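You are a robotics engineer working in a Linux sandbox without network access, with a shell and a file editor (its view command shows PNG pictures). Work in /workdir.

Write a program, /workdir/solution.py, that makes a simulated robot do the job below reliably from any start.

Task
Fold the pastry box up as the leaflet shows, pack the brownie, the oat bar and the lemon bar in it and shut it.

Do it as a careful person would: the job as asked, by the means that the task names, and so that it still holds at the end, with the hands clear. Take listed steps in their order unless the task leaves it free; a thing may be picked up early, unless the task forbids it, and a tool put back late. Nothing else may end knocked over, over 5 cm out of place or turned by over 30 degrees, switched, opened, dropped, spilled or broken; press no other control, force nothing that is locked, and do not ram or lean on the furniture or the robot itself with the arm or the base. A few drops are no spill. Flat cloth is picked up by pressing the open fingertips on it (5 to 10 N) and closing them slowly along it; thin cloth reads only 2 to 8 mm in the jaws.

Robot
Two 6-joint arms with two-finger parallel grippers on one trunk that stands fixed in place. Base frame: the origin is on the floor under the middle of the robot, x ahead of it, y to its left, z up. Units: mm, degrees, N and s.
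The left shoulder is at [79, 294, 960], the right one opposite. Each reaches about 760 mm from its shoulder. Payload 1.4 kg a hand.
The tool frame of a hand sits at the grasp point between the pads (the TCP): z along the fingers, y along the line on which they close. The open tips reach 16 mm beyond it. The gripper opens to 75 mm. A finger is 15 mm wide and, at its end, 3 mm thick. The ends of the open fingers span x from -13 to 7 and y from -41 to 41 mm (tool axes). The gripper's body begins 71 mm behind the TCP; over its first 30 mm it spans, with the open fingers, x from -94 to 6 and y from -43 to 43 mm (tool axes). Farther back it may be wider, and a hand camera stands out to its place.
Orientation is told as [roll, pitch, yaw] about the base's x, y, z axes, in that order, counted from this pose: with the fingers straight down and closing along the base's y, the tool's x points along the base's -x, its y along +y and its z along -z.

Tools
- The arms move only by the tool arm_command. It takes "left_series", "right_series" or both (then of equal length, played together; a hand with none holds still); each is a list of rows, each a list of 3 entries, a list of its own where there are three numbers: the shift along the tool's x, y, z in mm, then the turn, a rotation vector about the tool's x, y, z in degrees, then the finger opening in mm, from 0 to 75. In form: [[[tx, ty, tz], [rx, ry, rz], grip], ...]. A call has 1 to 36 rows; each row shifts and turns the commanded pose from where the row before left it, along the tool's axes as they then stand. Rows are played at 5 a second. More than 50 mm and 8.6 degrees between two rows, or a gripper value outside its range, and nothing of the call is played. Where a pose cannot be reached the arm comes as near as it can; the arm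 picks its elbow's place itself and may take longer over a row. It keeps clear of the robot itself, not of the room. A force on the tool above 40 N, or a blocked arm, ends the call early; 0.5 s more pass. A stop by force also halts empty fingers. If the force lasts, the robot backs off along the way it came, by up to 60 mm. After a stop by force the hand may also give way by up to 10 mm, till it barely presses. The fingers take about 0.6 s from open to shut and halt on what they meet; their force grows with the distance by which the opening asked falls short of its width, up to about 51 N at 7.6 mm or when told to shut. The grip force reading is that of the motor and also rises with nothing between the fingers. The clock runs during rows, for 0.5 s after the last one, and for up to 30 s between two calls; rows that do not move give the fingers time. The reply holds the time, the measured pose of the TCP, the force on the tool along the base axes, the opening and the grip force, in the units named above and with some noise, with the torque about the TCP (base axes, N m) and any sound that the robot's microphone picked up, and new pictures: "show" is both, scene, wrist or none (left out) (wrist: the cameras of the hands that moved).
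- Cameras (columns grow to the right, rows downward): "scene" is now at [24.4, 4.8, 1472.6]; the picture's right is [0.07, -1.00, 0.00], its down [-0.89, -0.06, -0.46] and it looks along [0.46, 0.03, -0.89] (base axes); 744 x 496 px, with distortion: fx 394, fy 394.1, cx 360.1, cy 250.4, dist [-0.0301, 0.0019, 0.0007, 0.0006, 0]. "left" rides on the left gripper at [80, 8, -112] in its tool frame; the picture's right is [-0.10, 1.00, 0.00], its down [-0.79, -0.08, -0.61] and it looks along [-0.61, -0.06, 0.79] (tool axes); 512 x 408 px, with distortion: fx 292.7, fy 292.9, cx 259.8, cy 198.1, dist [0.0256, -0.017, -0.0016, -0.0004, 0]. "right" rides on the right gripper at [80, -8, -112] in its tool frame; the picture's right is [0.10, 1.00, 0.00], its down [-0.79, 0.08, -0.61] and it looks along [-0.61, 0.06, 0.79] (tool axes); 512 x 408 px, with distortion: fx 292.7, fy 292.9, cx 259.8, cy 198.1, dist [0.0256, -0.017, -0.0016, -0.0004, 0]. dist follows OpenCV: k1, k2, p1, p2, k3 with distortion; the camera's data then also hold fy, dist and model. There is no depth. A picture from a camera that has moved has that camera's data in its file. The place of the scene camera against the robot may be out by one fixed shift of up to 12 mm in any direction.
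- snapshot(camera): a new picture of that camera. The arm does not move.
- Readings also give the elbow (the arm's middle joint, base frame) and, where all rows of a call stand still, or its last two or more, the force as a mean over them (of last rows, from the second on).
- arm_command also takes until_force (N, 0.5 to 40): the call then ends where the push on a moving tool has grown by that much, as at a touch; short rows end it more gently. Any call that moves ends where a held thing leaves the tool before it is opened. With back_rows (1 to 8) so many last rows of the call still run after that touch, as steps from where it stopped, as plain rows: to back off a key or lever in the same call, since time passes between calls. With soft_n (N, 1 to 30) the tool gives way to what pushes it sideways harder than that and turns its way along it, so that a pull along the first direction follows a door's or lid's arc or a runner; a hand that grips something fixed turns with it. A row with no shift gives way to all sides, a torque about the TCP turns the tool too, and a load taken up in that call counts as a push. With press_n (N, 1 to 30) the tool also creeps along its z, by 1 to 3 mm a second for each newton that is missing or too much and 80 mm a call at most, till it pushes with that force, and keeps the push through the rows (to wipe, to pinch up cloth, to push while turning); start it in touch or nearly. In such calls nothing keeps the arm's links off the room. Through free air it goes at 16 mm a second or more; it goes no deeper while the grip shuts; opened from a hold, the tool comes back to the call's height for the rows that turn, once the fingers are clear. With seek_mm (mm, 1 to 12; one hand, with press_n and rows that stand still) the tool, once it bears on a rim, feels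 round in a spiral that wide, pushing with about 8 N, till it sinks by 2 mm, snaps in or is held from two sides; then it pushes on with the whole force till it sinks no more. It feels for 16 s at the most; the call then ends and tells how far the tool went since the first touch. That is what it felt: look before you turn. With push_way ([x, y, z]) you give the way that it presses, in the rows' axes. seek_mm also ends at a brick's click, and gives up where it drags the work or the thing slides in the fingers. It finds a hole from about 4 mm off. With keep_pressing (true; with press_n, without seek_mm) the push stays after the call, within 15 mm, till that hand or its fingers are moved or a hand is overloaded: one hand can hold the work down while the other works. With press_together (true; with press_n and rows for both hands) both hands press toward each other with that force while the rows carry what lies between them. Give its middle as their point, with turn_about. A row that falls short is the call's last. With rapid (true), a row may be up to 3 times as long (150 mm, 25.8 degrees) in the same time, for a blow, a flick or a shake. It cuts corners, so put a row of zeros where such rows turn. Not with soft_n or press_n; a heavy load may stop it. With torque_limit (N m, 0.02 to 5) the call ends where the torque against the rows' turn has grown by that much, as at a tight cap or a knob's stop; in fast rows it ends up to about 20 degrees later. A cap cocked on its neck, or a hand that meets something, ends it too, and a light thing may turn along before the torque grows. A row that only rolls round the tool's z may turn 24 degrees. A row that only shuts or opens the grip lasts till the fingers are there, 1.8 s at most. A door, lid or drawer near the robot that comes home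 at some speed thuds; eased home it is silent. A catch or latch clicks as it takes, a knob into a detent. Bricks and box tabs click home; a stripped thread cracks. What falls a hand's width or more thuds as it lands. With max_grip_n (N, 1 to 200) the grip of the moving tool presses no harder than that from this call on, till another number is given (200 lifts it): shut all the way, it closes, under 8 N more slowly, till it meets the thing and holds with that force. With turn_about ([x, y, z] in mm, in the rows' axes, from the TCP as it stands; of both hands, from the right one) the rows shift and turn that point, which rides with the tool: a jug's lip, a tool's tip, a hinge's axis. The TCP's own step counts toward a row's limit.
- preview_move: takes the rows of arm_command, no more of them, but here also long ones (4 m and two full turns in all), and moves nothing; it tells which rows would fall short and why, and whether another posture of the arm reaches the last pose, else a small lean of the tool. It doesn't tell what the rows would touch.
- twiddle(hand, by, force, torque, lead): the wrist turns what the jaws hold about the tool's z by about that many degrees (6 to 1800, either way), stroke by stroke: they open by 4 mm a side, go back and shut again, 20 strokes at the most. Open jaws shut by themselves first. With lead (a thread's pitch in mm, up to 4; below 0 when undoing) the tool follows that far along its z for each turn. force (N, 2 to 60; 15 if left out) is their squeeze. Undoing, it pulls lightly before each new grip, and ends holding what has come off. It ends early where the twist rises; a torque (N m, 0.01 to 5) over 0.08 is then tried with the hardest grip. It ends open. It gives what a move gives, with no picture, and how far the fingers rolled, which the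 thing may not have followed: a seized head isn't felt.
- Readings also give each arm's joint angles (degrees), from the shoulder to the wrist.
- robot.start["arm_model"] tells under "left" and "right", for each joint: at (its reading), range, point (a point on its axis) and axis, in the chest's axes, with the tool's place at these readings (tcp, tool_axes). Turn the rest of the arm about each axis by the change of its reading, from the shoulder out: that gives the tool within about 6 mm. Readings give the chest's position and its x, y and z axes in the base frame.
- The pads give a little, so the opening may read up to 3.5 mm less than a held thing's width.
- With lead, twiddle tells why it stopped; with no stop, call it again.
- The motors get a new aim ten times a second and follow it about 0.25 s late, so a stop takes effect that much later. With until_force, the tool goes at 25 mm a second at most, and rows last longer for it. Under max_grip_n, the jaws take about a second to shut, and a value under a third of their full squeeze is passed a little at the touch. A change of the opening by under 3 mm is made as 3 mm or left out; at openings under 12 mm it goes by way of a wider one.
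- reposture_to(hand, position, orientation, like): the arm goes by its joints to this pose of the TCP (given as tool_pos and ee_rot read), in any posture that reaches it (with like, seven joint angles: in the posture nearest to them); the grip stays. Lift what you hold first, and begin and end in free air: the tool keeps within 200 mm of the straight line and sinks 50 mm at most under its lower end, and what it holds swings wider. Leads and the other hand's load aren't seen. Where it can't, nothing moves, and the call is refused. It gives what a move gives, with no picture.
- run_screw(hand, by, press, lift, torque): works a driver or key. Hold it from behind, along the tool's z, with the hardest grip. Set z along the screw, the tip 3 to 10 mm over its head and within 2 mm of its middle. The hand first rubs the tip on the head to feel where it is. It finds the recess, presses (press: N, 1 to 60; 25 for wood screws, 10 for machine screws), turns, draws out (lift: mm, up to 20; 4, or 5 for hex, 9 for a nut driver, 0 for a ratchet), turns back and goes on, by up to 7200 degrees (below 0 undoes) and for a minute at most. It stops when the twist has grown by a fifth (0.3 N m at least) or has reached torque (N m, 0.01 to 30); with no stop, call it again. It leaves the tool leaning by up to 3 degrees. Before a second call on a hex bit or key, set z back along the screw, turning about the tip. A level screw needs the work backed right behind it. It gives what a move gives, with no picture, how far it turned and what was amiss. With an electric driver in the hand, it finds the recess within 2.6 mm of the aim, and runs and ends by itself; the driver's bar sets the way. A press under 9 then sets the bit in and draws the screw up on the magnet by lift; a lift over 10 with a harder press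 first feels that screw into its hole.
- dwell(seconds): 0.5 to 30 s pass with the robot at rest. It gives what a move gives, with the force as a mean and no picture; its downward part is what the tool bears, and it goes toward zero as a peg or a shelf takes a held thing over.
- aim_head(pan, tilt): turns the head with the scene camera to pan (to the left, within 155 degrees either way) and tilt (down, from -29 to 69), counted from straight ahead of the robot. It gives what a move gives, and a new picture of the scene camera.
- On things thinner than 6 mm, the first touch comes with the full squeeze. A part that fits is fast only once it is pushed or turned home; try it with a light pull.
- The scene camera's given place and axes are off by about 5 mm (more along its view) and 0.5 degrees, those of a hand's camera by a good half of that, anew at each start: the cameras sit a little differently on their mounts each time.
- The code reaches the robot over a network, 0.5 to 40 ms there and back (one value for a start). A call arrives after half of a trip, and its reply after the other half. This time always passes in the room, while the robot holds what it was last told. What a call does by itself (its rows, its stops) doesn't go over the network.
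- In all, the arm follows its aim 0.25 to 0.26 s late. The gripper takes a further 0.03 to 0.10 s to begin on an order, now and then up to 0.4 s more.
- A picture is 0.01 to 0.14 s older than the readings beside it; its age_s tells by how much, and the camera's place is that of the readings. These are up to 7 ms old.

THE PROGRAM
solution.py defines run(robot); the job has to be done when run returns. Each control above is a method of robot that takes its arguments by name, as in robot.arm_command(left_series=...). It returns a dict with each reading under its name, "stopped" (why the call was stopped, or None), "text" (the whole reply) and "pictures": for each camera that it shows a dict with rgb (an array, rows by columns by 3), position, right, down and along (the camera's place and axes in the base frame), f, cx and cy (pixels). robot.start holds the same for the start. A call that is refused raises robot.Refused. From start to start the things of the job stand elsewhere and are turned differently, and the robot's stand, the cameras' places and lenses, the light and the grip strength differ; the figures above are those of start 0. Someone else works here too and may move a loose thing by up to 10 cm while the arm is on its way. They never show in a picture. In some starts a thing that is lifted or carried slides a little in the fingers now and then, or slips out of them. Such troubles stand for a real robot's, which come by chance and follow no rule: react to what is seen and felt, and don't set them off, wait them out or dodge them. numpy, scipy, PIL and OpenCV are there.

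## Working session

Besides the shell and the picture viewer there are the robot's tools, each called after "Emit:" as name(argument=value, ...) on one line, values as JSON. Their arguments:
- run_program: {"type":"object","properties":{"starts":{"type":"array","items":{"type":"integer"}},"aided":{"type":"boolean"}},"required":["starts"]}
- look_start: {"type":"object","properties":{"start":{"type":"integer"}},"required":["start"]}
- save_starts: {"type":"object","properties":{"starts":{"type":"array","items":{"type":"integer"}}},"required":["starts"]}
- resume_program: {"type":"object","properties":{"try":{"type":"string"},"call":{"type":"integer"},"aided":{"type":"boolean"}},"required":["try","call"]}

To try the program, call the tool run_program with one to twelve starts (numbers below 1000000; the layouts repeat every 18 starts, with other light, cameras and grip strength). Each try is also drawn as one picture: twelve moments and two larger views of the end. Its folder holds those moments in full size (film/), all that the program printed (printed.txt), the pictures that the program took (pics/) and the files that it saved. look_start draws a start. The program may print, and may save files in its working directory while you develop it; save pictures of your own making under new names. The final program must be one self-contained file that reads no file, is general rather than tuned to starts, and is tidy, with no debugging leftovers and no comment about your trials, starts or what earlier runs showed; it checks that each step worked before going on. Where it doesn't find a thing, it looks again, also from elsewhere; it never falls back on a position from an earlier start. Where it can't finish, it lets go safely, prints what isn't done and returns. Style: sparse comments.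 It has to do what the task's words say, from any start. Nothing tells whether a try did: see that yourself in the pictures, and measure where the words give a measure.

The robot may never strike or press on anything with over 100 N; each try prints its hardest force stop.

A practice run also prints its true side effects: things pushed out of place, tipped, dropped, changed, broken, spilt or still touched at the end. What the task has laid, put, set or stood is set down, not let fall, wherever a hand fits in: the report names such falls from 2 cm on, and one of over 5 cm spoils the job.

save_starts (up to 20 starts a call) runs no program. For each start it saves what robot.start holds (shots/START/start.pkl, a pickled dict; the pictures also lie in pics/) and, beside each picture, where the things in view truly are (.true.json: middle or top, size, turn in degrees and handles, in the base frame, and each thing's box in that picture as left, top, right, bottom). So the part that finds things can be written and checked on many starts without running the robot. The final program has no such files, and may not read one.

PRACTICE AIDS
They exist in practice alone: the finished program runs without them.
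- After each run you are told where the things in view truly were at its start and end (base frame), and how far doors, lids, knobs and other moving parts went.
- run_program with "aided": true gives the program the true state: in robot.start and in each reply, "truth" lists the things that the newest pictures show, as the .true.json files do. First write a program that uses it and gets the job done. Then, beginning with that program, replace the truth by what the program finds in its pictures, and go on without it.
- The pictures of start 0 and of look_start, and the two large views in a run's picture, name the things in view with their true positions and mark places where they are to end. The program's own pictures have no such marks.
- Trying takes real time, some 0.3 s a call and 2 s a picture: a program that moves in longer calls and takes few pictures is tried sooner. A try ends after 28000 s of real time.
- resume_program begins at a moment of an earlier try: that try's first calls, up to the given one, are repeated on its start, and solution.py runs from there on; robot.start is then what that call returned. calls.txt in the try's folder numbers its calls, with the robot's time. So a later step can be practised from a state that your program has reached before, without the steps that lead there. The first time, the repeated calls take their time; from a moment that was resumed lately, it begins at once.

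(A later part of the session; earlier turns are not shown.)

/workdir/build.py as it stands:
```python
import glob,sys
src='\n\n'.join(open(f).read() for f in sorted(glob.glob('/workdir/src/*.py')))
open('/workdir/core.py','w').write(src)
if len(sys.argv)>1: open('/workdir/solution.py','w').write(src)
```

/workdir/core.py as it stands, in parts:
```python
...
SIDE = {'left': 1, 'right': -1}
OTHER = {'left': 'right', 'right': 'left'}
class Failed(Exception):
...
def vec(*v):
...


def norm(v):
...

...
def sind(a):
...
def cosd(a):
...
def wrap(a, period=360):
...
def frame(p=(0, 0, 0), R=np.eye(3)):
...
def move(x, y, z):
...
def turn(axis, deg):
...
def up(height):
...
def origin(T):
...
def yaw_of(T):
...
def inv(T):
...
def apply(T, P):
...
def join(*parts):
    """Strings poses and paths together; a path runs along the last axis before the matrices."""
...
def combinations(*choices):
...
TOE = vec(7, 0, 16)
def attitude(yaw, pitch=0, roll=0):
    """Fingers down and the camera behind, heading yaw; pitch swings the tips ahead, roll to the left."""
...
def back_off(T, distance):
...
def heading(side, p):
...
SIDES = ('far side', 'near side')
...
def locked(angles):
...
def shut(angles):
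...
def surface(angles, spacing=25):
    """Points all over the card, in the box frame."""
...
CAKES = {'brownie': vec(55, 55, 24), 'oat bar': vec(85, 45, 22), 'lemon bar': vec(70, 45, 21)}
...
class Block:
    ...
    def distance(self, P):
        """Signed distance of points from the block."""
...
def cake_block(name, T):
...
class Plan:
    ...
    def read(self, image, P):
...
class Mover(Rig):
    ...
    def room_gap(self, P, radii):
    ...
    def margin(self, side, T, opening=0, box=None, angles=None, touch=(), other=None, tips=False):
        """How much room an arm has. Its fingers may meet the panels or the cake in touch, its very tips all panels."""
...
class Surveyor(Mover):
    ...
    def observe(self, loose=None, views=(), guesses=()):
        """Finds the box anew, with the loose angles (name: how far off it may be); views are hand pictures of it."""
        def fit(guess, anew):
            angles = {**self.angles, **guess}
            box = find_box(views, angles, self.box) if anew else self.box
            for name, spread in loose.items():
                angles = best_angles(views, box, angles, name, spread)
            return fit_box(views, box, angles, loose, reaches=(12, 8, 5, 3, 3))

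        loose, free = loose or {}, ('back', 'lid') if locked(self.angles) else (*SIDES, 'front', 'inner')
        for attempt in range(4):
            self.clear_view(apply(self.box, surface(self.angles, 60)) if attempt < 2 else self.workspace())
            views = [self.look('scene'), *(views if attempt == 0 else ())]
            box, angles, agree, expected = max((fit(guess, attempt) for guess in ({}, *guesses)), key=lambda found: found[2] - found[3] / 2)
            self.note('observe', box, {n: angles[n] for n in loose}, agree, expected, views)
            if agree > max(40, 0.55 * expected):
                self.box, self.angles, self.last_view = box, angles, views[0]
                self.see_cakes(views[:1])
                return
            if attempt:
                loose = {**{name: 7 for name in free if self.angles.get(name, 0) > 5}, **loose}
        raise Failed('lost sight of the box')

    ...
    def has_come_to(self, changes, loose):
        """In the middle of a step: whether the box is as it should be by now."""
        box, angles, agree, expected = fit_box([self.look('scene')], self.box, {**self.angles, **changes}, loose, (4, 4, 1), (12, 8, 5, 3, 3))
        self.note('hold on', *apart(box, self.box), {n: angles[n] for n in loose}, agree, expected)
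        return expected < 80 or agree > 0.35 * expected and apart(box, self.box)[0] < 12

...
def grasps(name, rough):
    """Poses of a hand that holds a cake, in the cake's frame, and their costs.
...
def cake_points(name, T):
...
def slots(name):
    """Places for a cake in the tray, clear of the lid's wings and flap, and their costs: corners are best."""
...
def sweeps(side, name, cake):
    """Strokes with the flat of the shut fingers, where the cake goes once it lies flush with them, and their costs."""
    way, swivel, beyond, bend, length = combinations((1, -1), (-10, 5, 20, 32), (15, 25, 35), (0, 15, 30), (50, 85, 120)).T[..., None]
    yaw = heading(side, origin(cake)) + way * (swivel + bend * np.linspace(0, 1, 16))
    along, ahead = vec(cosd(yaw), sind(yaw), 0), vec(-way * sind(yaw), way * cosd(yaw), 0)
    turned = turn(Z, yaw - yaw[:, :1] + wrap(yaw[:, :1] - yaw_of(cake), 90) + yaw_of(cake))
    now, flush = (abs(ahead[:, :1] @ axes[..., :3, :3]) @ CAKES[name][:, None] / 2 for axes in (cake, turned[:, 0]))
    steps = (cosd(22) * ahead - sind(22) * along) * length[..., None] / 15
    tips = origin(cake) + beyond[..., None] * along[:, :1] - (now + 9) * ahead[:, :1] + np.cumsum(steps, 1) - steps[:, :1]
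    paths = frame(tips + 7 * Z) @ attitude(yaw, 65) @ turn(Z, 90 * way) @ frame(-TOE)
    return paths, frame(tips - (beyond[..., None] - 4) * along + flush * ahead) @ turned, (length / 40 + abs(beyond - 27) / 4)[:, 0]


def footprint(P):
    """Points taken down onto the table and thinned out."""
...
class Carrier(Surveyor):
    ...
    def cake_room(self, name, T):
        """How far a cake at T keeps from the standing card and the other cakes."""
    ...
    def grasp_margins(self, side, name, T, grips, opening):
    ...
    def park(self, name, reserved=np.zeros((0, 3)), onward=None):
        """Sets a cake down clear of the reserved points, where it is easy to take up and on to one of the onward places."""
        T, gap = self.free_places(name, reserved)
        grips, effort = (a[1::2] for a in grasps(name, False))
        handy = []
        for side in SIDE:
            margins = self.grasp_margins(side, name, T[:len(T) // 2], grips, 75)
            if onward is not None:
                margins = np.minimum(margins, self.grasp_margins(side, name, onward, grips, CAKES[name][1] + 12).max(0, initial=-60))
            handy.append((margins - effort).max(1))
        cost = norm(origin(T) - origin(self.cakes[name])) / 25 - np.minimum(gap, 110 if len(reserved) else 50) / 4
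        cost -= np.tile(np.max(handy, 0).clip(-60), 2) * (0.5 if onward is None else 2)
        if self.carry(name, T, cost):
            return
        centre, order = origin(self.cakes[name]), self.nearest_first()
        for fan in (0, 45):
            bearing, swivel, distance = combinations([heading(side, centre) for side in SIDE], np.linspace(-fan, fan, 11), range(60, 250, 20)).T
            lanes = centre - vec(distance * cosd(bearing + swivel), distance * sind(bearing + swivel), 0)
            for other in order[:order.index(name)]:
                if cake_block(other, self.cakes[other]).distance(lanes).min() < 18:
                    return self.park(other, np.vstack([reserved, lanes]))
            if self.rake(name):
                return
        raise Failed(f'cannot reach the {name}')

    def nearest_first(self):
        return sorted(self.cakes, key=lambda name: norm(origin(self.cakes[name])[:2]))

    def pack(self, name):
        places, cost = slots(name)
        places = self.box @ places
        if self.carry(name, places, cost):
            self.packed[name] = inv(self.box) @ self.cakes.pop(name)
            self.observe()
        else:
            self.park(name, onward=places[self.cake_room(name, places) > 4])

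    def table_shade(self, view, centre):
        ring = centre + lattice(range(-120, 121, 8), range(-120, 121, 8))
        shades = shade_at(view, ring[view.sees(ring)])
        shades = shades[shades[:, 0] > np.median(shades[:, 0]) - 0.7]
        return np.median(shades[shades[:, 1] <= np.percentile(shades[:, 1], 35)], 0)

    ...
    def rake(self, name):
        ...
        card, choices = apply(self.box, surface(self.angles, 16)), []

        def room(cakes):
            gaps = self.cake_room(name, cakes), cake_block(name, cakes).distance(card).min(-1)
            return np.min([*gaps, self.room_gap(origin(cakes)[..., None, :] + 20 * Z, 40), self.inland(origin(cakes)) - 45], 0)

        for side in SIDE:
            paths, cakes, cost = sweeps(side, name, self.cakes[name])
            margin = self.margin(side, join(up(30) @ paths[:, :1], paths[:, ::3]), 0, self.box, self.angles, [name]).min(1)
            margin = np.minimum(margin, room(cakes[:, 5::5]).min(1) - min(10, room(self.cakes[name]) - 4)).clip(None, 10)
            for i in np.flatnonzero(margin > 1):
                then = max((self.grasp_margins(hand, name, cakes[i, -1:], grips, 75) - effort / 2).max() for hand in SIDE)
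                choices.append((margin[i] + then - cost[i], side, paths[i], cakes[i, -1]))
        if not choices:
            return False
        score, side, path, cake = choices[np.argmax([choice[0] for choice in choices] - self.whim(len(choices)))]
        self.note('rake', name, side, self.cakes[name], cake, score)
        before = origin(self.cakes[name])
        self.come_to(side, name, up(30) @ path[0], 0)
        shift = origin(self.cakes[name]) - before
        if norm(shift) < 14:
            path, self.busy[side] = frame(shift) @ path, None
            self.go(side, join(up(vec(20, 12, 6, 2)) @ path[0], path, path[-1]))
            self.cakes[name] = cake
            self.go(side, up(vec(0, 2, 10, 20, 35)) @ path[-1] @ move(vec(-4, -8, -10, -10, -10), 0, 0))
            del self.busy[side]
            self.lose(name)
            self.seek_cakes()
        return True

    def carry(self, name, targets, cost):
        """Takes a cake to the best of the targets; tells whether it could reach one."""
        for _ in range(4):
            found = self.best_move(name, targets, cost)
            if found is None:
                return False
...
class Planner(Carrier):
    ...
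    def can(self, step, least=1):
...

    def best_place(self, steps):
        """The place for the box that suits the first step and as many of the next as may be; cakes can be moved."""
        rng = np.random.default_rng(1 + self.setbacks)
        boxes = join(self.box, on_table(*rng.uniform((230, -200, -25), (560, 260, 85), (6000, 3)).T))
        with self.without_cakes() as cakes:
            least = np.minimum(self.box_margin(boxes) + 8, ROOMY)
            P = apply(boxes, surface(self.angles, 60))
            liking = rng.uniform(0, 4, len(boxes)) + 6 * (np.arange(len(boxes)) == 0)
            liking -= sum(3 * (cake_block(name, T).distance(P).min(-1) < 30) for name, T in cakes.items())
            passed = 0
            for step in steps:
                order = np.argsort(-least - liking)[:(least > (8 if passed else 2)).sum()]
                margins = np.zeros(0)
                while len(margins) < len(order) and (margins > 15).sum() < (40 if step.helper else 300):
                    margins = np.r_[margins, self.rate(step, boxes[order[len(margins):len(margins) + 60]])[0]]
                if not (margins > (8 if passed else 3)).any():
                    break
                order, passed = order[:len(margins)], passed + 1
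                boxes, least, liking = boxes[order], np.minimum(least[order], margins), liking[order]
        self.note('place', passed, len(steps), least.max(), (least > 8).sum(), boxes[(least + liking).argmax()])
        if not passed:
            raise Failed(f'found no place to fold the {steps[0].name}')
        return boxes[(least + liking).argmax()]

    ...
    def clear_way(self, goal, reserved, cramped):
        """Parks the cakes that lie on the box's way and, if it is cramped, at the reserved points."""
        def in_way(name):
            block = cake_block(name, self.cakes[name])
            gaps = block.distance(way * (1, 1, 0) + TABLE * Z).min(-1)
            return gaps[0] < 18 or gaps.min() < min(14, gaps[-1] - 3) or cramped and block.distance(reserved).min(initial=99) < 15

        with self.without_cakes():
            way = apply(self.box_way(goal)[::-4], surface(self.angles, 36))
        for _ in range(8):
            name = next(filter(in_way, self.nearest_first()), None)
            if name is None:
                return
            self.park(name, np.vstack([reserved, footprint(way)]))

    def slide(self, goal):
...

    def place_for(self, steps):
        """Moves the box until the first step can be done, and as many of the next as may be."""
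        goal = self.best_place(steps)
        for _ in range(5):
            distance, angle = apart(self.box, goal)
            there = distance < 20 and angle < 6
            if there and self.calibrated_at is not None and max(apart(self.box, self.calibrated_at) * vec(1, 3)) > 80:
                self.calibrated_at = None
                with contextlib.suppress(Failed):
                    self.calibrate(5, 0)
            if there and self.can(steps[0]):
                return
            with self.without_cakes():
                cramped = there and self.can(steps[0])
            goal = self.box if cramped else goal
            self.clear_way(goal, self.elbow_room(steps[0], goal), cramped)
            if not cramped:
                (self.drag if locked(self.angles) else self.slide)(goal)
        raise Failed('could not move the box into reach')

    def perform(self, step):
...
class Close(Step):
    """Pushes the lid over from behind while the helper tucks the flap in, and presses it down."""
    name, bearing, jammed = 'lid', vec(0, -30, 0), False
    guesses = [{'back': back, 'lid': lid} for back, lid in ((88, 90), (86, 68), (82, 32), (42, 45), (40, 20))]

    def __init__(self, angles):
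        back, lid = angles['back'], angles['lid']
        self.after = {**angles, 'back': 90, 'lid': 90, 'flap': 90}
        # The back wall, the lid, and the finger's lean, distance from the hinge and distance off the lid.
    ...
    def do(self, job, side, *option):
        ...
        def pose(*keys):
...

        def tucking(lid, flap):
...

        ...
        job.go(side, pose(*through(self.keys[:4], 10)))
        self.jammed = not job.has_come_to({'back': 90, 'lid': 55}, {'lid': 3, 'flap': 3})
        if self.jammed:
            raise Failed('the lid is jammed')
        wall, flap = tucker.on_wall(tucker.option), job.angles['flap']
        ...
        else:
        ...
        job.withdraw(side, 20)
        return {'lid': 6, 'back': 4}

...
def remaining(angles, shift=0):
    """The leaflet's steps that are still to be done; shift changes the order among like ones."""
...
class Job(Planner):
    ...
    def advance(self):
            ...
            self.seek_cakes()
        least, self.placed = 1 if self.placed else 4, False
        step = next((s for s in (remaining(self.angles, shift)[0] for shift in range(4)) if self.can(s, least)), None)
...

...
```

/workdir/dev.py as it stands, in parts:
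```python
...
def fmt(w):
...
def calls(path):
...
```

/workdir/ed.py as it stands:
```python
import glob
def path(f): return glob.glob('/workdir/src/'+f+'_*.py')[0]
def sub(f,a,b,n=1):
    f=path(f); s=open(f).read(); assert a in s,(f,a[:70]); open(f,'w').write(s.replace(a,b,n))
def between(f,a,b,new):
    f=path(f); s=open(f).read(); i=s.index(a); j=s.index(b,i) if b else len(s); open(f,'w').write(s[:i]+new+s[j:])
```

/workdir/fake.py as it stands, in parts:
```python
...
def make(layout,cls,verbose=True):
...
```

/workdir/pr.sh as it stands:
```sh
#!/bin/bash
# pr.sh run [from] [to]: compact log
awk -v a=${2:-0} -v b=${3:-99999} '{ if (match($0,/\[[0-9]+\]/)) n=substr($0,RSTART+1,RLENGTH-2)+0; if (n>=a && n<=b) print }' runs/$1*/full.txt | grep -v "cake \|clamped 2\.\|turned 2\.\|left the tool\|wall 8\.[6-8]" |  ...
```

Emit:
resume_program(try="092_start27", call=672, aided=true)

```text
start 27: the program ran to its end; ended at 1842 s after 105 calls; force stops 0; side effects: bake box roll is still touched; bake box lid is still touched; bake oat does not stay where it was left; bake brownie does not stay where it was left; bake lemon does not stay where it was left; bake box does not stay where it was left; picture: runs/093_start27/film.png
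truly, at the start (base frame, mm): pastry box middle [325.0, 56.0, 741.0], turned 44.0 degrees; brownie middle [555.0, -131.0, 752.0], turned -48.0 degrees; pastry box inside top [324.0, 57.0, 743.0], turned 44.0 degrees; oat bar middle [572.0, 9.0, 751.0], turned -74.0 degrees; lemon bar middle [681.0, 84.0, 750.0], turned 59.0 degrees; pastry box left front ear middle [325.0, -115.0, 741.0], turned to -0.0 degrees (shut 90.0, open 0.0); pastry box left side middle [239.0, -27.0, 741.0], turned to -0.0 degrees (shut 90.0, open 0.0); pastry box front wall middle [411.0, -33.0, 741.0], turned to -0.0 degrees (shut 90.0, open 0.0); pastry box wall top middle [433.0, -55.0, 741.0], turned to -0.0 degrees (shut 90.0, open 0.0); pastry box inner wall middle [454.0, -77.0, 741.0], turned to -0.0 degrees (shut 90.0, open 0.0); pastry box back wall middle [238.0, 145.0, 741.0], turned to -0.0 degrees (shut 90.0, open 0.0); pastry box right back ear middle [325.0, 227.0, 741.0], turned to 0.0 degrees (shut 90.0, open 0.0); pastry box right side middle [410.0, 139.0, 741.0], turned to 0.0 degrees (shut 90.0, open 0.0); pastry box lid middle [155.0, 231.0, 741.0], turned to 0.0 degrees (shut 90.0, open 0.0); pastry box right lid wing middle [231.0, 309.0, 741.0], turned to 0.0 degrees (shut 90.0, open 0.0); pastry box right front ear middle [496.0, 51.0, 741.0], turned to -0.0 degrees (shut 90.0, open 0.0)
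truly, at the end (base frame, mm): pastry box middle [390.0, 16.0, 752.0], turned 2.0 degrees; brownie middle [359.0, 76.0, 773.0], turned 97.0 degrees; pastry box inside top [390.0, 18.0, 754.0], turned 2.0 degrees; oat bar middle [347.0, 13.0, 765.0], turned 1.0 degrees; lemon bar middle [433.0, 84.0, 772.0], turned 3.0 degrees; pastry box wall top middle [395.0, -82.0, 797.0], turned to 89.0 degrees (shut 90.0, open 0.0); pastry box front wall middle [395.0, -82.0, 769.0], turned to 90.5 degrees (shut 90.0, open 0.0); pastry box right lid wing middle [481.0, 31.0, 869.0], turned to 78.1 degrees (shut 90.0, open 0.0); pastry box lid middle [389.0, 45.0, 882.0], turned to 44.2 degrees (shut 90.0, open 0.0); pastry box lid flap middle [393.0, -39.0, 932.0], turned to 80.8 degrees (shut 90.0, open 0.0); pastry box right side middle [482.0, 17.0, 780.0], turned to 89.2 degrees (shut 90.0, open 0.0); pastry box right back ear middle [449.0, 109.0, 791.0], turned to 89.3 degrees (shut 90.0, open 0.0); pastry box left side middle [299.0, 9.0, 780.0], turned to 89.2 degrees (shut 90.0, open 0.0); pastry box left lid wing middle [299.0, 24.0, 869.0], turned to 78.7 degrees (shut 90.0, open 0.0); pastry box back wall middle [386.0, 112.0, 791.0], turned to 85.3 degrees (shut 90.0, open 0.0); pastry box left back ear middle [324.0, 104.0, 791.0], turned to 89.3 degrees (shut 90.0, open 0.0)
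truly, parts that move: pastry box left front ear turns from 90 (shut) to 0 (open) degrees: -0 at the start, -0 to 90.1 on the way, 89.6 at the end; pastry box left side turns from 90 (shut) to 0 (open) degrees: -0 at the start, -0 to 89.2 on the way, 89.2 at the end; pastry box front wall turns from 90 (shut) to 0 (open) degrees: -0 at the start, -0 to 90.5 on the way, 90.5 at the end; pastry box wall top turns from 90 (shut) to 0 (open) degrees: -0 at the start, -0 to 90.3 on the way, 89 at the end; pastry box inner wall turns from 90 (shut) to 0 (open) degrees: -0 at the start, -0 to 94 on the way, 90.3 at the end; pastry box back wall turns from 90 (shut) to 0 (open) degrees: -0 at the start, -0 to 90.5 on the way, 85.3 at the end; pastry box right back ear turns from 90 (shut) to 0 (open) degrees: 0 at the start, 0 to 90.8 on the way, 89.3 at the end; pastry box right side turns from 90 (shut) to 0 (open) degrees: 0 at the start, 0 to 89.8 on the way, 89.2 at the end
```

```bash
cd /workdir && ./pr.sh 093 | head -70; cat dry/all.txt; tail -n5 dry/9.txt dry/4.txt
```

```text
[672] Close lid left [-40. -1. 0.] 25.0
[680] hold on 5.6 0.0 {lid=55.0 flap=86.6} 124 332
[685] closing 81.4 42.8
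[690] obs 151/605 lid 6>52 (18) back 41>44 (41) err [-15.8 84.3 -0.1]
[691] obs 434/493 lid 6>18 (18) back 41>41 (41) err [-0.6 -1.4 -0.2]
[691] gone oat bar (394.5 -224.6 3 y20.9) 0.3 0.9
[691] gone lemon bar (471.1 -137.9 3 y1.2) 0.4 1.0
[691] TROUBLE the lid did not stay
[693] obs 470/537 err [-0.5 -1.5 -0.2]
[693] gone lemon bar (469.4 -138.2 3 y9.0) 0.4 1.0
 off: {'flap': '87/74'}
[693] place 1 1 25.0 48 (425.3 -73.1 0 y-23.9)
[693] drag right 38 38 (425.3 -73.1 0 y-23.9)
[704] obs 364/563 err [1.1 0.6 0. ]
 off: {'flap': '87/74'}
[704] Seat front wall right [ 0. 90. 0.] 6.8
[708] seated 3.3 17.4
[713] obs 543/760 err [-0.7 -1. 0.2]
 off: {'flap': '87/74'}
[713] Close lid left [-40. -1. -48.] 25.0
[721] hold on 1.8 0.3 {lid=55.0 flap=86.6} 134 303
[726] closing 81.4 18.6
[731] obs 149/614 lid 18>53 (19) back 41>42 (42) err [22.8 94.6 -0.9]
[732] obs 398/472 lid 18>19 (19) back 41>42 (42) err [-0.8 -1.2 -0.8]
[732] TROUBLE the lid did not stay
[734] obs 439/518 err [-0.8 -1.2 -0.8]
 off: {'flap': '87/78'}
[734] place 1 1 25.0 50 (376.4 16.7 0 y10.4)
[734] drag right 44 44 (376.4 16.7 0 y10.4)
[746] obs 277/517 err [-0.6 13.4 -0.3]
[747] obs 267/517 err [-0.7 13.5 -0.3]
[749] obs 456/519 back 42>33 (31) lid 19>22 (23) err [ 0.6 -1. -0. ]
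[749] drag right 7 7 (376.4 16.7 0 y10.4)
[759] obs 361/520 err [-0.5 4.1 -0.4]
[759] Seat front wall right [ 0. 90. 0.] 25.0
[763] seated 3.9 21.3
[768] obs 514/699 err [ 0.2 -1.1 -0.1]
[768] Close lid left [ 40. -1. -36.] 25.0
[776] hold on 1.6 0.0 {lid=55.1 flap=86.4} 63 375
[776] TROUBLE the lid is jammed
GAVE UP enough
final {'front': 90, 'top': 89, 'inner': 90, 'back': 84, 'flap': 81, 'near side': 89, 'near front ear': 90, 'near back ear': 88, 'near wing': 79, 'far side': 89, 'far fron
0 7s 2d 8c 0t 0L 0F DONE time 161 calls 614 rows 5522
1 6s 2d 5c 0t 0L 0F DONE time 175 calls 543 rows 4916
2 6s 5d 9c 0t 0L 1F DONE time 158 calls 589 rows 5615
3 4s 2d 7c 0t 0L 0F DONE time 99 calls 562 rows 5164
4 4s 2d 7c 1t 0L 0F DONE time 151 calls 552 rows 4960
5 4s 2d 9c 0t 0L 0F DONE time 161 calls 582 rows 5313
6 5s 3d 9c 0t 0L 0F DONE time 209 calls 621 rows 5743
7 3s 1d 4c 0t 0L 0F DONE time 92 calls 516 rows 4517
8 3s 6d 8c 0t 0L 0F DONE time 234 calls 576 rows 5143
9 4s 4d 5c 0t 0L 4F FAILED 36 cannot reach the lemon bar ['advance', 'pack', 'park'] time 171 calls 516 rows 4583
10 2s 3d 8c 0t 0L 0F DONE time 94 calls 518 rows 4669
11 7s 2d 4c 2t 4L 4F FAILED 38 cannot reach the lemon bar ['advance', 'pack', 'park'] time 137 calls 569 rows 5175
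12 3s 2d 6c 0t 0L 0F DONE time 114 calls 503 rows 4468
13 4s 2d 6c 1t 0L 0F DONE time 144 calls 539 rows 4774
14 3s 3d 6c 0t 0L 0F DONE time 142 calls 541 rows 4939
15 3s 1d 3c 0t 0L 0F DONE time 40 calls 476 rows 4188
16 5s 2d 5c 0t 6L 0F DONE time 95 calls 549 rows 5086
17 3s 6d 8c 0t 0L 0F DONE time 200 calls 584 rows 5309
==> dry/9.txt <==
FAILED 33 cannot reach the lemon bar ['advance', 'pack', 'park']
FAILED 34 cannot reach the lemon bar ['advance', 'pack', 'park']
FAILED 35 cannot reach the lemon bar ['advance', 'pack', 'park']
FAILED 36 cannot reach the lemon bar ['advance', 'pack', 'park']
time 171 calls 516 rows 4583

==> dry/4.txt <==
  carry lemon bar left (673.5 90.5 0 y-70.2) (610.5 50.5 0 y-14.8) [-4.9  4.2  5. ] 44.0
  carry lemon bar left (610.5 50.5 0 y-14.8) (476.0 -68.5 3 y-0.7) [0.5 0.  4.5] 33.0
  Close lid left [-40.  -1. -24.] 24.3
DONE
time 151 calls 552 rows 4960
```

```bash
cd /workdir && grep -B2 -A1 limit dry/11.txt dry/16.txt | cut -c1-140 | head -30; grep -B3 -A2 FAILED dry/2.txt | cut -c1-160; cat > t9.py <<'E'
from dev import *
import glob
# pusher lag and forces at the end of the first push of Close
for run in ('084_start15','092_start27','093_start27'):
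    L=calls(run); txt=open('runs/%s/full.txt'%run).read()
    for m in re.finditer(r'\[(\d+)\] Close lid (\w+)',txt):
        n,side=int(m[1]),m[2]
        for c in L:
            if n<c[0]<n+14 and c[1]=='arm_command' and len(c[2].get(side+'_series',[]))>=30 and OTHER[side]+'_series' not in c[2]:
                pass
        rows=[c for c in L if n+3<c[0]<n+14 and c[1]=='arm_command']
        print(run,n,[(c[0],len(c[2].get(side+'_series',[])),len(c[2].get(OTHER[side]+'_series',[])),np.round(c[3][side+'_ft_force']).astype(int).tolist()) for c in rows])
E
python3 t9.py; ls runs/092_start27/pics | tail -12;  ls runs/093_start27/pics | head -30
```

```text
dry/11.txt-  carry brownie right (579.2 -198.8 0 y133.2) (314.4 217.5 3 y-70.4) [-0.5  0.   4.5] 33.0
dry/11.txt-  rake lemon bar left (715.0 154.0 0 y72.0) (675.7 170.6 0 y112.4) -24.4
dry/11.txt:   !! limit left -0.1 [ 27.5  92.2  29.9   3.  133.7 -62.9]
dry/11.txt:   !! limit left -4.9 [ 27.7  94.2  25.1   5.9 133.9 -62.7]
dry/11.txt:   !! limit left -5.4 [ 27.8  93.5  24.6   7.1 134.  -62.6]
dry/11.txt:   !! limit left -2.4 [ 27.8  91.   27.6   6.7 134.  -62.6]
dry/11.txt-  rake lemon bar left (675.7 170.6 0 y112.4) (636.6 178.6 0 y113.1) -20.5
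--
dry/16.txt-  Seat front wall left [  0. -90.   0.] 25.0
dry/16.txt-  Raise back wall left [  0.  -1. -48.] 17.1
dry/16.txt:   !! limit right -0.1 [33.3 69.6 29.9 80.4 89.1 31.1]
dry/16.txt:   !! limit right -1.2 [33.5 70.2 28.8 80.8 89.5 31.5]
dry/16.txt:   !! limit right -2.4 [33.6 70.8 27.6 81.2 89.8 32. ]
dry/16.txt:   !! limit right -2.4 [33.6 70.8 27.6 81.2 89.8 32. ]
dry/16.txt:   !! limit right -2.4 [33.6 70.8 27.6 81.2 89.8 32. ]
dry/16.txt:   !! limit right -1.3 [33.6 70.6 28.7 80.3 89.8 32. ]
dry/16.txt-  Seat front wall left [  0. -90.   0.] 25.0
  Ear far back ear left [ -1.  12. 147.   0.] 10.2
  place 1 11 25.0 69 (438.5 177.1 0 y77.6)
  slide 14 (408.4 193.8 0 y77.7) 2.6
FAILED 12 found no free way ['advance', 'place_for', 'slide', 'press', 'approach', 'approach', 'fly', 'find_way']
  place 2 11 13.8 2 (398.6 153.9 0 y78.3)
  slide 18 (398.6 153.9 0 y78.3) 2.7
754_scene.json
754_scene.png
760_scene.json
760_scene.png
768_scene.json
768_scene.png
770_scene.json
770_scene.png
776_scene.json
776_scene.png
777_scene.json
777_scene.png
737_scene.json
737_scene.png
739_scene.json
739_scene.png
745_scene.json
745_scene.png
753_left.json
753_left.png
755_scene.json
755_scene.png
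756_scene.json
756_scene.png
758_scene.json
758_scene.png
760_scene.json
760_scene.png
769_scene.json
769_scene.png
771_scene.json
771_scene.png
776_right.json
776_right.png
778_scene.json
778_scene.png
780_scene.json
780_scene.png
786_scene.json
786_scene.png
794_left.json
794_left.pngTraceback (most recent call last):
  File "/workdir/t9.py", line 5, in <module>
    L=calls(run); txt=open('runs/%s/full.txt'%run).read()
                      ~~~~^^^^^^^^^^^^^^^^^^^^^^^^
FileNotFoundError: [Errno 2] No such file or directory: 'runs/084_start15/full.txt'
```

```bash
cd /workdir && cat > e1.py <<'E'
from ed import *
sub('k',"""        self.jammed = not job.has_come_to({'back': 90, 'lid': 55}, {'lid': 3, 'flap': 3})
        if self.jammed:
""","""        self.pushed = True
        if not job.has_come_to({'back': 90, 'lid': 55}, {'lid': 3, 'flap': 3}):
""")
sub('k',"name, bearing, jammed =","name, bearing, pushed =")
sub('k',"        if self.jammed:\n            angles","        if self.pushed and angles['lid'] < 40:\n            angles")
sub('k',"        return {'lid': 6, 'back': 4}","        return {'lid': 6, 'back': 4} if shut(job.angles) else {'lid': 12, 'back': 6, 'flap': 6}")
sub('g',"agree > 0.35 * expected and apart","agree > 0.5 * expected and apart")
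# the raised lid sags or is bumped now and then
sub('g',"""        loose, free = loose or {}, ('back', 'lid') if locked(self.angles) else (*SIDES, 'front', 'inner')
""","""        loose, free = loose or {}, ('back', 'lid') if locked(self.angles) else (*SIDES, 'front', 'inner')
        if self.angles.get('back', 0) > 20:
            loose = {'back': 3, 'lid': 1.5, **loose}
""")
sub('g',"loose = {**{name: 7 for name in free if self.angles.get(name, 0) > 5}, **loose}","loose = {**loose, **{name: max(loose.get(name, 0), 7) for name in free if self.angles.get(name, 0) > 5}}")
sub('h',"path[-1] @ move(vec(-4, -8, -10, -10, -10), 0, 0))","path[-1] @ move(vec(-4, -8, -10, -10, -10), 0, vec(0, -2, -8, -14, -22)))")
# fetching far cakes early
sub('h','''        """Sets a cake down clear of the reserved points, where it is easy to take up and on to one of the onward places."""''',
'''        """Sets a cake down clear of the reserved points, where it is easy to take up and on to one of the onward places.

        A cake that can't be taken has its way cleared or is raked instead. Tells whether any of this could be done.
        """''')
sub('h',"""        if self.carry(name, T, cost):
            return
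""","""        if self.carry(name, T, cost):
            return True
""")
sub('h',"""                return
        raise Failed(f'cannot reach the {name}')
""","""                return True
        return False

    def far_off(self, name):
        grips = self.cakes[name] @ grasps(name, False)[0]
        return max(self.margin(side, grips, 75, touch=[name]).max() for side in SIDE) < -15
""")
between('h',"    def pack(","    def table_shade",'''    def pack(self, name):
        """Packs a cake or brings it nearer to that; tells whether it could."""
        places, cost = slots(name)
        places = self.box @ places
        if not self.carry(name, places, cost):
            return self.park(name, onward=places[self.cake_room(name, places) > 4])
        self.packed[name] = inv(self.box) @ self.cakes.pop(name)
        self.observe()
        return True

''')
sub('i',"""            self.park(name, np.vstack([reserved, footprint(way)]))
""","""            if not self.park(name, np.vstack([reserved, footprint(way)])):
                raise Failed(f'cannot reach the {name}')
""")
sub('i','''    def best_place(self, steps):
        """The place for the box that suits the first step and as many of the next as may be; cakes can be moved."""''','''    def best_place(self, steps, shun):
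        """The place for the box that suits the first step and as many of the next as may be, far from the cakes to shun."""''')
sub('i',"""            passed = 0
""","""            liking += sum(norm(origin(boxes) - origin(cakes[name])) / 5 for name in shun) - 99 * bool(shun) * (np.arange(len(boxes)) == 0)
            passed = 0
""")
sub('i',"    def place_for(self, steps):","    def place_for(self, steps, shun=()):")
sub('i',"self.best_place(steps)\n","self.best_place(steps, shun)\n")
between('l',"        least, self.placed =","        return True\n\n    def unload",'''        if any(self.park(name) for name in self.nearest_first() if self.far_off(name)):
            return True
        least, self.placed = 1 if self.placed else 4, False
        step = next((s for s in (remaining(self.angles, shift)[0] for shift in range(4)) if self.can(s, least)), None)
        if step is None:
            self.place_for(steps)
            self.placed = True
        elif not isinstance(step, Close) or not self.cakes:
            self.perform(step)
        elif not any(self.pack(name) for name in self.nearest_first()):
            self.place_for(steps, list(self.cakes))
''')
E
python3 e1.py && python3 build.py && grep -n "best_place" *.py | grep -v "core.py\|e1.py" ; cat > t9.py <<'E'
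from fake import *
for lay in range(18):
    J=make(lay,Job); print(lay,[n for n in J.cakes if J.far_off(n)],end=' ')
    for k in range(8):
        if not any(J.park(name) for name in J.nearest_first() if J.far_off(name)): break
    print('->',[n for n in J.cakes if J.far_off(n)])
E
python3 t9.py
```

```text
0 ['lemon bar']   carry lemon bar right (603.0 98.0 0 y63.0) (612.2 96.5 0 y12.5) [-15.7  -1.6   5. ] 50.0
-> []
1 ['brownie']   carry brownie right (541.0 -214.0 0 y-152.0) (443.6 -208.3 0 y-154.6) [13.1  0.8  9. ] 55.0
-> []
2 [] -> []
3 ['oat bar']   carry oat bar left (650.0 108.0 0 y114.0) (632.6 163.1 0 y134.1) [24.5 -0.   5. ] 44.0
-> []
4 ['lemon bar']   carry oat bar left (585.0 28.0 0 y-85.0) (594.2 -170.1 0 y-44.8) [-28.9   0.    5. ] 50.0
  rake lemon bar left (698.0 66.0 0 y-113.0) (604.1 16.6 0 y-130.1) 18.9
-> []
5 ['lemon bar']   carry lemon bar right (626.0 72.0 0 y83.0) (592.7 13.4 0 y-15.7) [-9.3 -3.2  5. ] 50.0
-> []
6 [] -> []
7 ['lemon bar']   carry lemon bar right (653.0 -423.0 0 y103.0) (622.0 -395.0 0 y180.0) [15.7 -1.6  5. ] 50.0
-> []
8 [] -> []
9 ['lemon bar']   carry oat bar left (572.0 9.0 0 y-74.0) (134.2 509.8 0 y-12.6) [3.3 0.  4.5] 41.0
  rake lemon bar right (681.0 84.0 0 y59.0) (597.8 128.2 0 y36.7) 15.6
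-> []
10 ['lemon bar']   carry lemon bar right (646.0 17.0 0 y26.0) (596.8 -9.6 0 y43.7) [-17.   0.   5.] 44.0
-> []
11 ['oat bar', 'lemon bar']   carry oat bar left (645.0 -12.0 0 y-67.0) (639.1 88.0 0 y-16.8) [-28.9   0.    5. ] 50.0
  carry oat bar left (639.1 88.0 0 y-16.8) (512.4 -162.7 0 y-46.8) [3.3 0.  4.5] 41.0
  rake lemon bar left (715.0 154.0 0 y72.0) (675.7 170.6 0 y112.4) -24.4
   !! limit left -0.1 [ 27.5  92.2  29.9   3.  133.7 -62.9]
   !! limit left -2.5 [ 27.9  93.   27.5   4.9 134.  -62.6]
  rake lemon bar left (675.7 170.6 0 y112.4) (636.6 178.6 0 y113.1) -20.5
  carry brownie right (556.0 -71.0 0 y-90.0) (614.2 -165.9 0 y-136.8) [0.  3.3 4.5] 41.0
-> ['lemon bar']
12 ['lemon bar']   carry lemon bar left (710.0 -9.0 0 y127.0) (485.1 -96.7 0 y103.5) [19.4 -1.2  9. ] 55.0
-> []
13 ['brownie', 'lemon bar']   carry lemon bar left (611.0 -128.0 0 y114.0) (618.5 -130.7 0 y165.3) [25. -0.  9.] 55.0
  carry oat bar right (534.0 -65.0 0 y26.0) (517.2 -233.0 0 y15.3) [-6.8  0.   4.5] 12.0
  rake brownie right (712.0 -9.0 0 y-95.0) (698.7 -38.1 0 y-70.9) 14.1
  carry brownie right (698.7 -38.1 0 y-70.9) (635.1 -45.8 0 y-44.7) [ -0.  -13.9   5. ] 50.0
-> []
14 [] -> []
15 [] -> []
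16 ['lemon bar']   carry lemon bar right (674.0 -67.0 0 y155.0) (650.6 -123.3 0 y-165.6) [15.7 -1.6  5. ] 50.0
-> []
17 [] -> []
```

```bash
cd /workdir && cat > t9.py <<'E'
from fake import *
J=make(11,Job); name='lemon bar'
print('table',fmt(J.table),'leaflet',fmt(J.leaflet),fmt(inv(J.table)@J.leaflet),'lemon in table',fmt(inv(J.table)@J.cakes[name]))
for k in range(8):
    if not any(J.park(name) for name in J.nearest_first() if J.far_off(name)): break
print(fmt(inv(J.table)@J.cakes[name]))
g,e=grasps(name,True)
for side in SIDE:
    m=J.grasp_margins(side,name,J.cakes[name][None],g,75)[0]; b=J.blocks; J.blocks=[]; m2=J.grasp_margins(side,name,J.cakes[name][None],g,75)[0]; J.blocks=b
    print(side,m.round(),m2.round())
    paths,cakes,cost=sweeps(side,name,J.cakes[name])
    P=join(up(30)@paths[:,:1],paths[:,::3])
    m=J.margin(side,P,0,J.box,J.angles,[name]).min(1)
    card=apply(J.box,surface({},16))
    c=cakes[:,5::5]
    gs=[J.cake_room(name,c).min(1),cake_block(name,c).distance(card).min(-1).min(1),J.room_gap(origin(c)[...,None,:]+20*Z,40).min(1)]
    print(side,m.max(),(m>1).sum(),[((m>1)&(x>11)).sum() for x in gs], J.room_gap(origin(J.cakes[name])[None]+20*Z,40))
E
python3 t9.py
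```

```text
table (193.0 97.0 0 y-46.8) leaflet (455.2 367.7 0 y-47.7) (-17.8 376.5 -740 y-0.9) lemon in table (315.8 419.5 -740 y118.8)
  carry oat bar left (645.0 -12.0 0 y-67.0) (639.1 88.0 0 y-16.8) [-28.9   0.    5. ] 50.0
  carry oat bar left (639.1 88.0 0 y-16.8) (512.4 -162.7 0 y-46.8) [3.3 0.  4.5] 41.0
  rake lemon bar left (715.0 154.0 0 y72.0) (675.7 170.6 0 y112.4) -24.4
   !! limit left -0.1 [ 27.5  92.2  29.9   3.  133.7 -62.9]
   !! limit left -2.5 [ 27.9  93.   27.5   4.9 134.  -62.6]
  rake lemon bar left (675.7 170.6 0 y112.4) (636.6 178.6 0 y113.1) -20.5
  carry brownie right (556.0 -71.0 0 y-90.0) (614.2 -165.9 0 y-136.8) [0.  3.3 4.5] 41.0
(244.3 379.2 -740 y159.9)
left [-186. -244. -309. -361. -410. -280. -220. -164. -125.  -45. -421. -410. -388. -340. -284. -519. -499. -464. -397. -316. -580. -556. -514. -437. -343. -631. -603. -557. -473. -370.   -7.   -9.  -37.
 -156. -207.  -19.  -26.  -56. -134. -211.  -29.  -36.  -67. -124. -217.  -34.  -42.  -73. -118. -225.] [-186. -244. -309. -361. -410. -280. -220. -164. -125.   15. -421. -410. -388. -340. -284. -519. -499. -464. -397. -316. -580. -556. -514. -437. -343. -631. -603. -557. -473. -370.   15.   15.  -19.
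 -156. -207.   15.   15.   15. -134. -211.   15.   15.   15. -124. -217.   12.   12.   12. -118. -225.]
left 12.78595078712533 63 [np.int64(63), np.int64(61), np.int64(0)] 12.234151997674715
right [ -634.  -596.  -561.  -539.  -522.  -575.  -611.  -655.  -693.  -730.  -657.  -594.  -533.  -481.  -439.  -704.  -608.  -512.  -429.  -364.  -735.  -621.  -503.  -401.  -323.  -765.  -635.  -499.
  -379.  -293.  -578.  -647.  -713.  -759.  -794.  -567.  -673.  -773.  -845.  -899.  -568.  -697.  -816.  -900.  -964.  -572.  -721.  -854.  -947. -1018.] [ -634.  -596.  -561.  -539.  -522.  -575.  -611.  -655.  -693.  -730.  -657.  -594.  -533.  -481.  -439.  -704.  -608.  -512.  -429.  -364.  -735.  -621.  -503.  -401.  -323.  -765.  -635.  -499.
  -379.  -293.  -578.  -647.  -713.  -759.  -794.  -567.  -673.  -773.  -845.  -899.  -568.  -697.  -816.  -900.  -964.  -572.  -721.  -854.  -947. -1018.]
right -15.044057858085097 0 [np.int64(0), np.int64(0), np.int64(0)] 12.234151997674715
```

```bash
cd /workdir && cat > e1.py <<'E'
from ed import *
sub('h',"combinations((1, -1), (-10, 5, 20, 32), (15, 25, 35), (0, 15, 30), (50, 85, 120)).T[..., None]","combinations((1, -1), range(-10, 60, 11), (15, 25, 35), (0, 15, 30), (35, 55, 85, 120)).T[..., None]")
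sub('h',"join(up(30) @ paths[:, :1], paths[:, ::3])","join(up(30) @ paths[:, :1], paths[:, ::3], up(35) @ back_off(paths[:, -1:], 22))")
E
python3 e1.py && python3 build.py && cat > t9.py <<'E'
from fake import *
for lay in (4,9,11,13):
    J=make(lay,Job); print(lay,[n for n in J.cakes if J.far_off(n)]); t=time.time()
    for k in range(8):
        if not any(J.park(name) for name in J.nearest_first() if J.far_off(name)): break
    print('->',[n for n in J.cakes if J.far_off(n)],time.time()-t)
E
python3 t9.py
```

```text
4 ['lemon bar']
  carry oat bar left (585.0 28.0 0 y-85.0) (594.2 -170.1 0 y-44.8) [-28.9   0.    5. ] 50.0
  rake lemon bar left (698.0 66.0 0 y-113.0) (604.1 16.6 0 y-130.1) 18.9
-> [] 2.488273859024048
9 ['lemon bar']
  carry oat bar left (572.0 9.0 0 y-74.0) (134.2 509.8 0 y-12.6) [3.3 0.  4.5] 41.0
  rake lemon bar right (681.0 84.0 0 y59.0) (597.8 128.2 0 y36.7) 15.6
-> [] 5.9094860553741455
11 ['oat bar', 'lemon bar']
  carry oat bar left (645.0 -12.0 0 y-67.0) (639.1 88.0 0 y-16.8) [-28.9   0.    5. ] 50.0
  carry oat bar left (639.1 88.0 0 y-16.8) (512.4 -162.7 0 y-46.8) [3.3 0.  4.5] 41.0
  rake lemon bar left (715.0 154.0 0 y72.0) (652.9 191.5 0 y119.4) -20.5
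  carry brownie right (556.0 -71.0 0 y-90.0) (614.2 -165.9 0 y-136.8) [0.  3.3 4.5] 41.0
-> ['lemon bar'] 4.619993686676025
13 ['brownie', 'lemon bar']
  carry lemon bar left (611.0 -128.0 0 y114.0) (618.5 -130.7 0 y165.3) [25. -0.  9.] 55.0
  carry oat bar right (534.0 -65.0 0 y26.0) (517.2 -233.0 0 y15.3) [-6.8  0.   4.5] 12.0
  rake brownie right (712.0 -9.0 0 y-95.0) (697.6 -23.2 0 y-70.9) 14.5
  carry brownie right (697.6 -23.2 0 y-70.9) (634.9 -11.8 0 y-74.7) [ -0.  -13.9   5. ] 50.0
-> [] 6.364373445510864
```

```bash
cd /workdir && cat > t9.py <<'E'
from fake import *
J=make(11,Job); name='lemon bar'; J.cakes={name:J.cakes[name]}
g,e=grasps(name,True)
opts=combinations((1, -1), range(-10, 60, 11), (15, 25, 35), (0, 15, 30), (35, 55, 85, 120))
def strokes(cake):
    J.cakes[name]=cake; out=[]
    side='left'
    paths,cakes,cost=sweeps(side,name,cake)
    m=J.margin(side,join(up(30)@paths[:,:1],paths[:,::3],up(35)@back_off(paths[:,-1:],22)),0,J.box,J.angles,[name]).min(1)
    rg=J.room_gap(origin(cakes[:,5::5])[...,None,:]+20*Z,40).min(1)
    for i in np.flatnonzero(m>1):
        out.append((J.grasp_margins(side,name,cakes[i,-1:],g,75).max().round(),m[i].round(),rg[i].round(),opts[i],cakes[i,-1]))
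    return sorted(out,key=lambda o:-o[0])
o=strokes(J.cakes[name]); print(len(o))
for x in o[:30]:
    o2=[y for y in strokes(x[4]) if y[2]>min(10,x[2]-4)]
    print(*map(fmt,x),'=>',*map(fmt,o2[0] if o2 else ()))
E
python3 t9.py
```

```text
32
-12.0 13.0 13.0 [ 1. 12. 25. 30. 85.] (652.9 191.5 0 y119.4) =>
-15.0 13.0 9.0 [ 1. 12. 15. 30. 85.] (651.7 196.5 0 y119.4) =>
-24.0 5.0 19.0 [ 1.  1. 25. 30. 35.] (683.8 161.2 0 y108.4) => 8.0 5.0 32.0 [ 1. 12. 15. 30. 35.] (650.5 164.2 0 y119.5)
-26.0 8.0 17.0 [ 1.  1. 35. 30. 55.] (675.3 173.7 0 y108.4) => 4.0 9.0 22.0 [ 1.  1. 35. 30. 35.] (643.6 171.1 0 y109.4)
-27.0 4.0 18.0 [ 1.  1. 15. 30. 35.] (683.5 166.3 0 y108.4) => 4.0 9.0 28.0 [ 1. 12. 15. 30. 35.] (650.2 169.1 0 y119.9)
-29.0 5.0 16.0 [ 1.  1. 25. 30. 55.] (675.0 178.9 0 y108.4) => -0.0 6.0 18.0 [ 1.  1. 35. 30. 35.] (643.4 176.0 0 y109.9)
-32.0 4.0 15.0 [ 1.  1. 15. 30. 55.] (674.7 184.0 0 y108.4) => -4.0 4.0 15.0 [ 1.  1. 35. 30. 35.] (643.1 180.9 0 y110.3)
-34.0 2.0 13.0 [ 1.  1. 35. 30. 85.] (662.1 200.3 0 y108.4) =>
-36.0 13.0 -17.0 [  1.  12.  35.  30. 120.] (633.2 214.0 0 y119.4) =>
-37.0 3.0 9.0 [ 1.  1. 25. 30. 85.] (661.8 205.4 0 y108.4) =>
-40.0 4.0 5.0 [ 1.  1. 15. 30. 85.] (661.5 210.6 0 y108.4) =>
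-40.0 13.0 -21.0 [  1.  12.  25.  30. 120.] (631.9 219.0 0 y119.4) =>
-42.0 13.0 -26.0 [  1.  12.  15.  30. 120.] (630.6 224.0 0 y119.4) =>
-43.0 13.0 15.0 [ 1. 12. 35. 15. 55.] (683.8 178.5 0 y104.4) => -1.0 1.0 24.0 [ 1.  1. 35. 30. 35.] (652.2 175.8 0 y110.0)
-44.0 4.0 -28.0 [  1.   1.  15.  30. 120.] (646.1 241.6 0 y108.4) =>
-45.0 13.0 14.0 [ 1. 12. 25. 15. 55.] (683.5 181.0 0 y104.4) => -8.0 5.0 18.0 [ 1.  1. 25. 30. 35.] (651.5 183.5 0 y110.2)
-46.0 13.0 13.0 [ 1. 12. 15. 15. 55.] (683.2 183.6 0 y104.4) => -10.0 4.0 16.0 [ 1.  1. 25. 30. 35.] (651.1 186.0 0 y110.4)
-46.0 8.0 -19.0 [  1.  12.  35.  15. 120.] (652.0 234.9 0 y104.4) =>
-47.0 13.0 -21.0 [  1.  12.  25.  15. 120.] (651.6 237.5 0 y104.4) =>
-49.0 13.0 -24.0 [  1.  12.  15.  15. 120.] (651.3 240.1 0 y104.4) =>
-49.0 13.0 9.0 [ 1. 12. 35. 15. 85.] (669.1 204.5 0 y104.4) =>
-50.0 13.0 8.0 [ 1. 12. 25. 15. 85.] (668.8 207.1 0 y104.4) =>
-51.0 13.0 6.0 [ 1. 12. 15. 15. 85.] (668.5 209.7 0 y104.4) =>
-51.0 13.0 17.0 [ 1. 12. 25. 15. 35.] (693.3 163.7 0 y104.4) => -3.0 13.0 21.0 [ 1. 12. 25. 30. 55.] (649.2 177.9 0 y119.9)
-52.0 13.0 17.0 [ 1. 12. 15. 15. 35.] (693.0 166.3 0 y104.4) => -6.0 2.0 20.0 [ 1.  1. 35. 30. 55.] (652.3 181.7 0 y109.1)
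-85.0 5.0 15.0 [ 1.  1. 35. 15. 35.] (695.9 167.8 0 y93.4) => -7.0 13.0 17.0 [ 1. 12. 25. 30. 55.] (651.7 185.1 0 y120.3)
-87.0 4.0 13.0 [ 1.  1. 25. 15. 35.] (696.1 170.4 0 y93.4) => -9.0 13.0 16.0 [ 1. 12. 25. 30. 55.] (651.8 187.6 0 y120.5)
-89.0 4.0 11.0 [ 1.  1. 15. 15. 35.] (696.3 173.0 0 y93.4) => -11.0 13.0 14.0 [ 1. 12. 25. 30. 55.] (651.9 190.1 0 y120.7)
-97.0 3.0 3.0 [ 1.  1. 15. 15. 55.] (690.0 191.9 0 y93.4) => -20.0 13.0 9.0 [ 1. 12. 15. 30. 35.] (656.4 198.2 0 y122.3)
-137.0 3.0 -3.0 [ 1. 12. 15.  0. 55.] (698.8 191.0 0 y89.4) => -24.0 4.0 3.0 [ 1. 12. 25. 30. 55.] (653.9 206.8 0 y122.3)
```

```bash
cd /workdir && cat > e1.py <<'E'
from ed import *
between('h',"def sweeps(","def footprint",'''def sweeps(side, name, cake):
    """Strokes with the flat of the shut fingers, where the cake goes once it lies flush with them, and their costs."""
    options = combinations((1, -1), range(-10, 46, 11), (15, 25, 35), (0, 15, 30, 45), (35, 50, 65, 90, 120))
    way, swivel, beyond, bend, length = options.T[..., None]
    yaw = heading(side, origin(cake)) + way * (swivel + bend * np.linspace(0, 1, 16))
    along, ahead = vec(cosd(yaw), sind(yaw), 0), vec(-way * sind(yaw), way * cosd(yaw), 0)
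    turned = yaw - yaw[:, :1] + wrap(yaw[:, :1] - yaw_of(cake), 90)
    R = turn(Z, yaw_of(cake) + turned)
    corners = cake_points(name, cake) - origin(cake)
    first = corners[(ahead[:, 0] @ corners.T).argmin(1), None]
    start = origin(cake) + beyond[..., None] * along[:, :1] + ((first * ahead[:, :1]).sum(-1, keepdims=True) - 9) * ahead[:, :1]
    steps = (cosd(22) * ahead - sind(22) * along) * length[..., None] / 15
    tips = start + np.cumsum(steps, 1) - steps[:, :1]
    centres = tips - (beyond[..., None] - 4) * along + abs(ahead[:, :1] @ R[:, 0, :3, :3]) @ CAKES[name][:, None] / 2 * ahead
    # Only the fingers' last 30 mm are low enough to push, and a cake turns by about a degree for each millimetre.
    doubt = (abs(beyond - (first * along[:, :1]).sum(-1) - 16) - 14).clip(0) + (abs(turned[:, -1:]) - 1.1 * (length - 9)).clip(0)
    return frame(tips + 6 * Z) @ attitude(yaw, 65) @ turn(Z, 90 * way) @ frame(-TOE), frame(centres) @ R, (length / 8 + doubt)[:, 0]


''')
E
python3 e1.py && python3 build.py && cat > t9.py <<'E'
from fake import *
for lay in (4,9,11,13):
    J=make(lay,Job); print(lay,[n for n in J.cakes if J.far_off(n)]); t=time.time()
    for k in range(8):
        if not any(J.park(name) for name in J.nearest_first() if J.far_off(name)): break
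    print('->',[n for n in J.cakes if J.far_off(n)],time.time()-t)
E
python3 t9.py
```

```text
4 ['lemon bar']
  carry oat bar left (585.0 28.0 0 y-85.0) (594.2 -170.1 0 y-44.8) [-28.9   0.    5. ] 50.0
  rake lemon bar right (698.0 66.0 0 y-113.0) (619.9 85.6 0 y-40.2) 11.5
-> [] 2.7631189823150635
9 ['lemon bar']
  carry oat bar left (572.0 9.0 0 y-74.0) (134.2 509.8 0 y-12.6) [3.3 0.  4.5] 41.0
  rake lemon bar right (681.0 84.0 0 y59.0) (659.6 97.8 0 y21.7) 9.8
  carry lemon bar left (659.6 97.8 0 y21.7) (627.3 88.7 0 y-12.6) [-17.   0.   5.] 44.0
-> [] 10.018356323242188
11 ['oat bar', 'lemon bar']
  carry oat bar left (645.0 -12.0 0 y-67.0) (639.1 88.0 0 y-16.8) [-28.9   0.    5. ] 50.0
  carry oat bar left (639.1 88.0 0 y-16.8) (512.4 -162.7 0 y-46.8) [3.3 0.  4.5] 41.0
  rake lemon bar left (715.0 154.0 0 y72.0) (651.2 190.4 0 y119.4) -28.3
  carry brownie right (556.0 -71.0 0 y-90.0) (614.2 -165.9 0 y-136.8) [0.  3.3 4.5] 41.0
-> ['lemon bar'] 5.36641788482666
13 ['brownie', 'lemon bar']
  carry lemon bar left (611.0 -128.0 0 y114.0) (618.5 -130.7 0 y165.3) [25. -0.  9.] 55.0
  carry oat bar right (534.0 -65.0 0 y26.0) (517.2 -233.0 0 y15.3) [-6.8  0.   4.5] 12.0
  rake brownie right (712.0 -9.0 0 y-95.0) (698.8 -25.5 0 y-70.9) 11.3
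  carry brownie right (698.8 -25.5 0 y-70.9) (634.9 -11.8 0 y-74.7) [ -0.  -13.9   5. ] 50.0
-> [] 6.301102876663208
```

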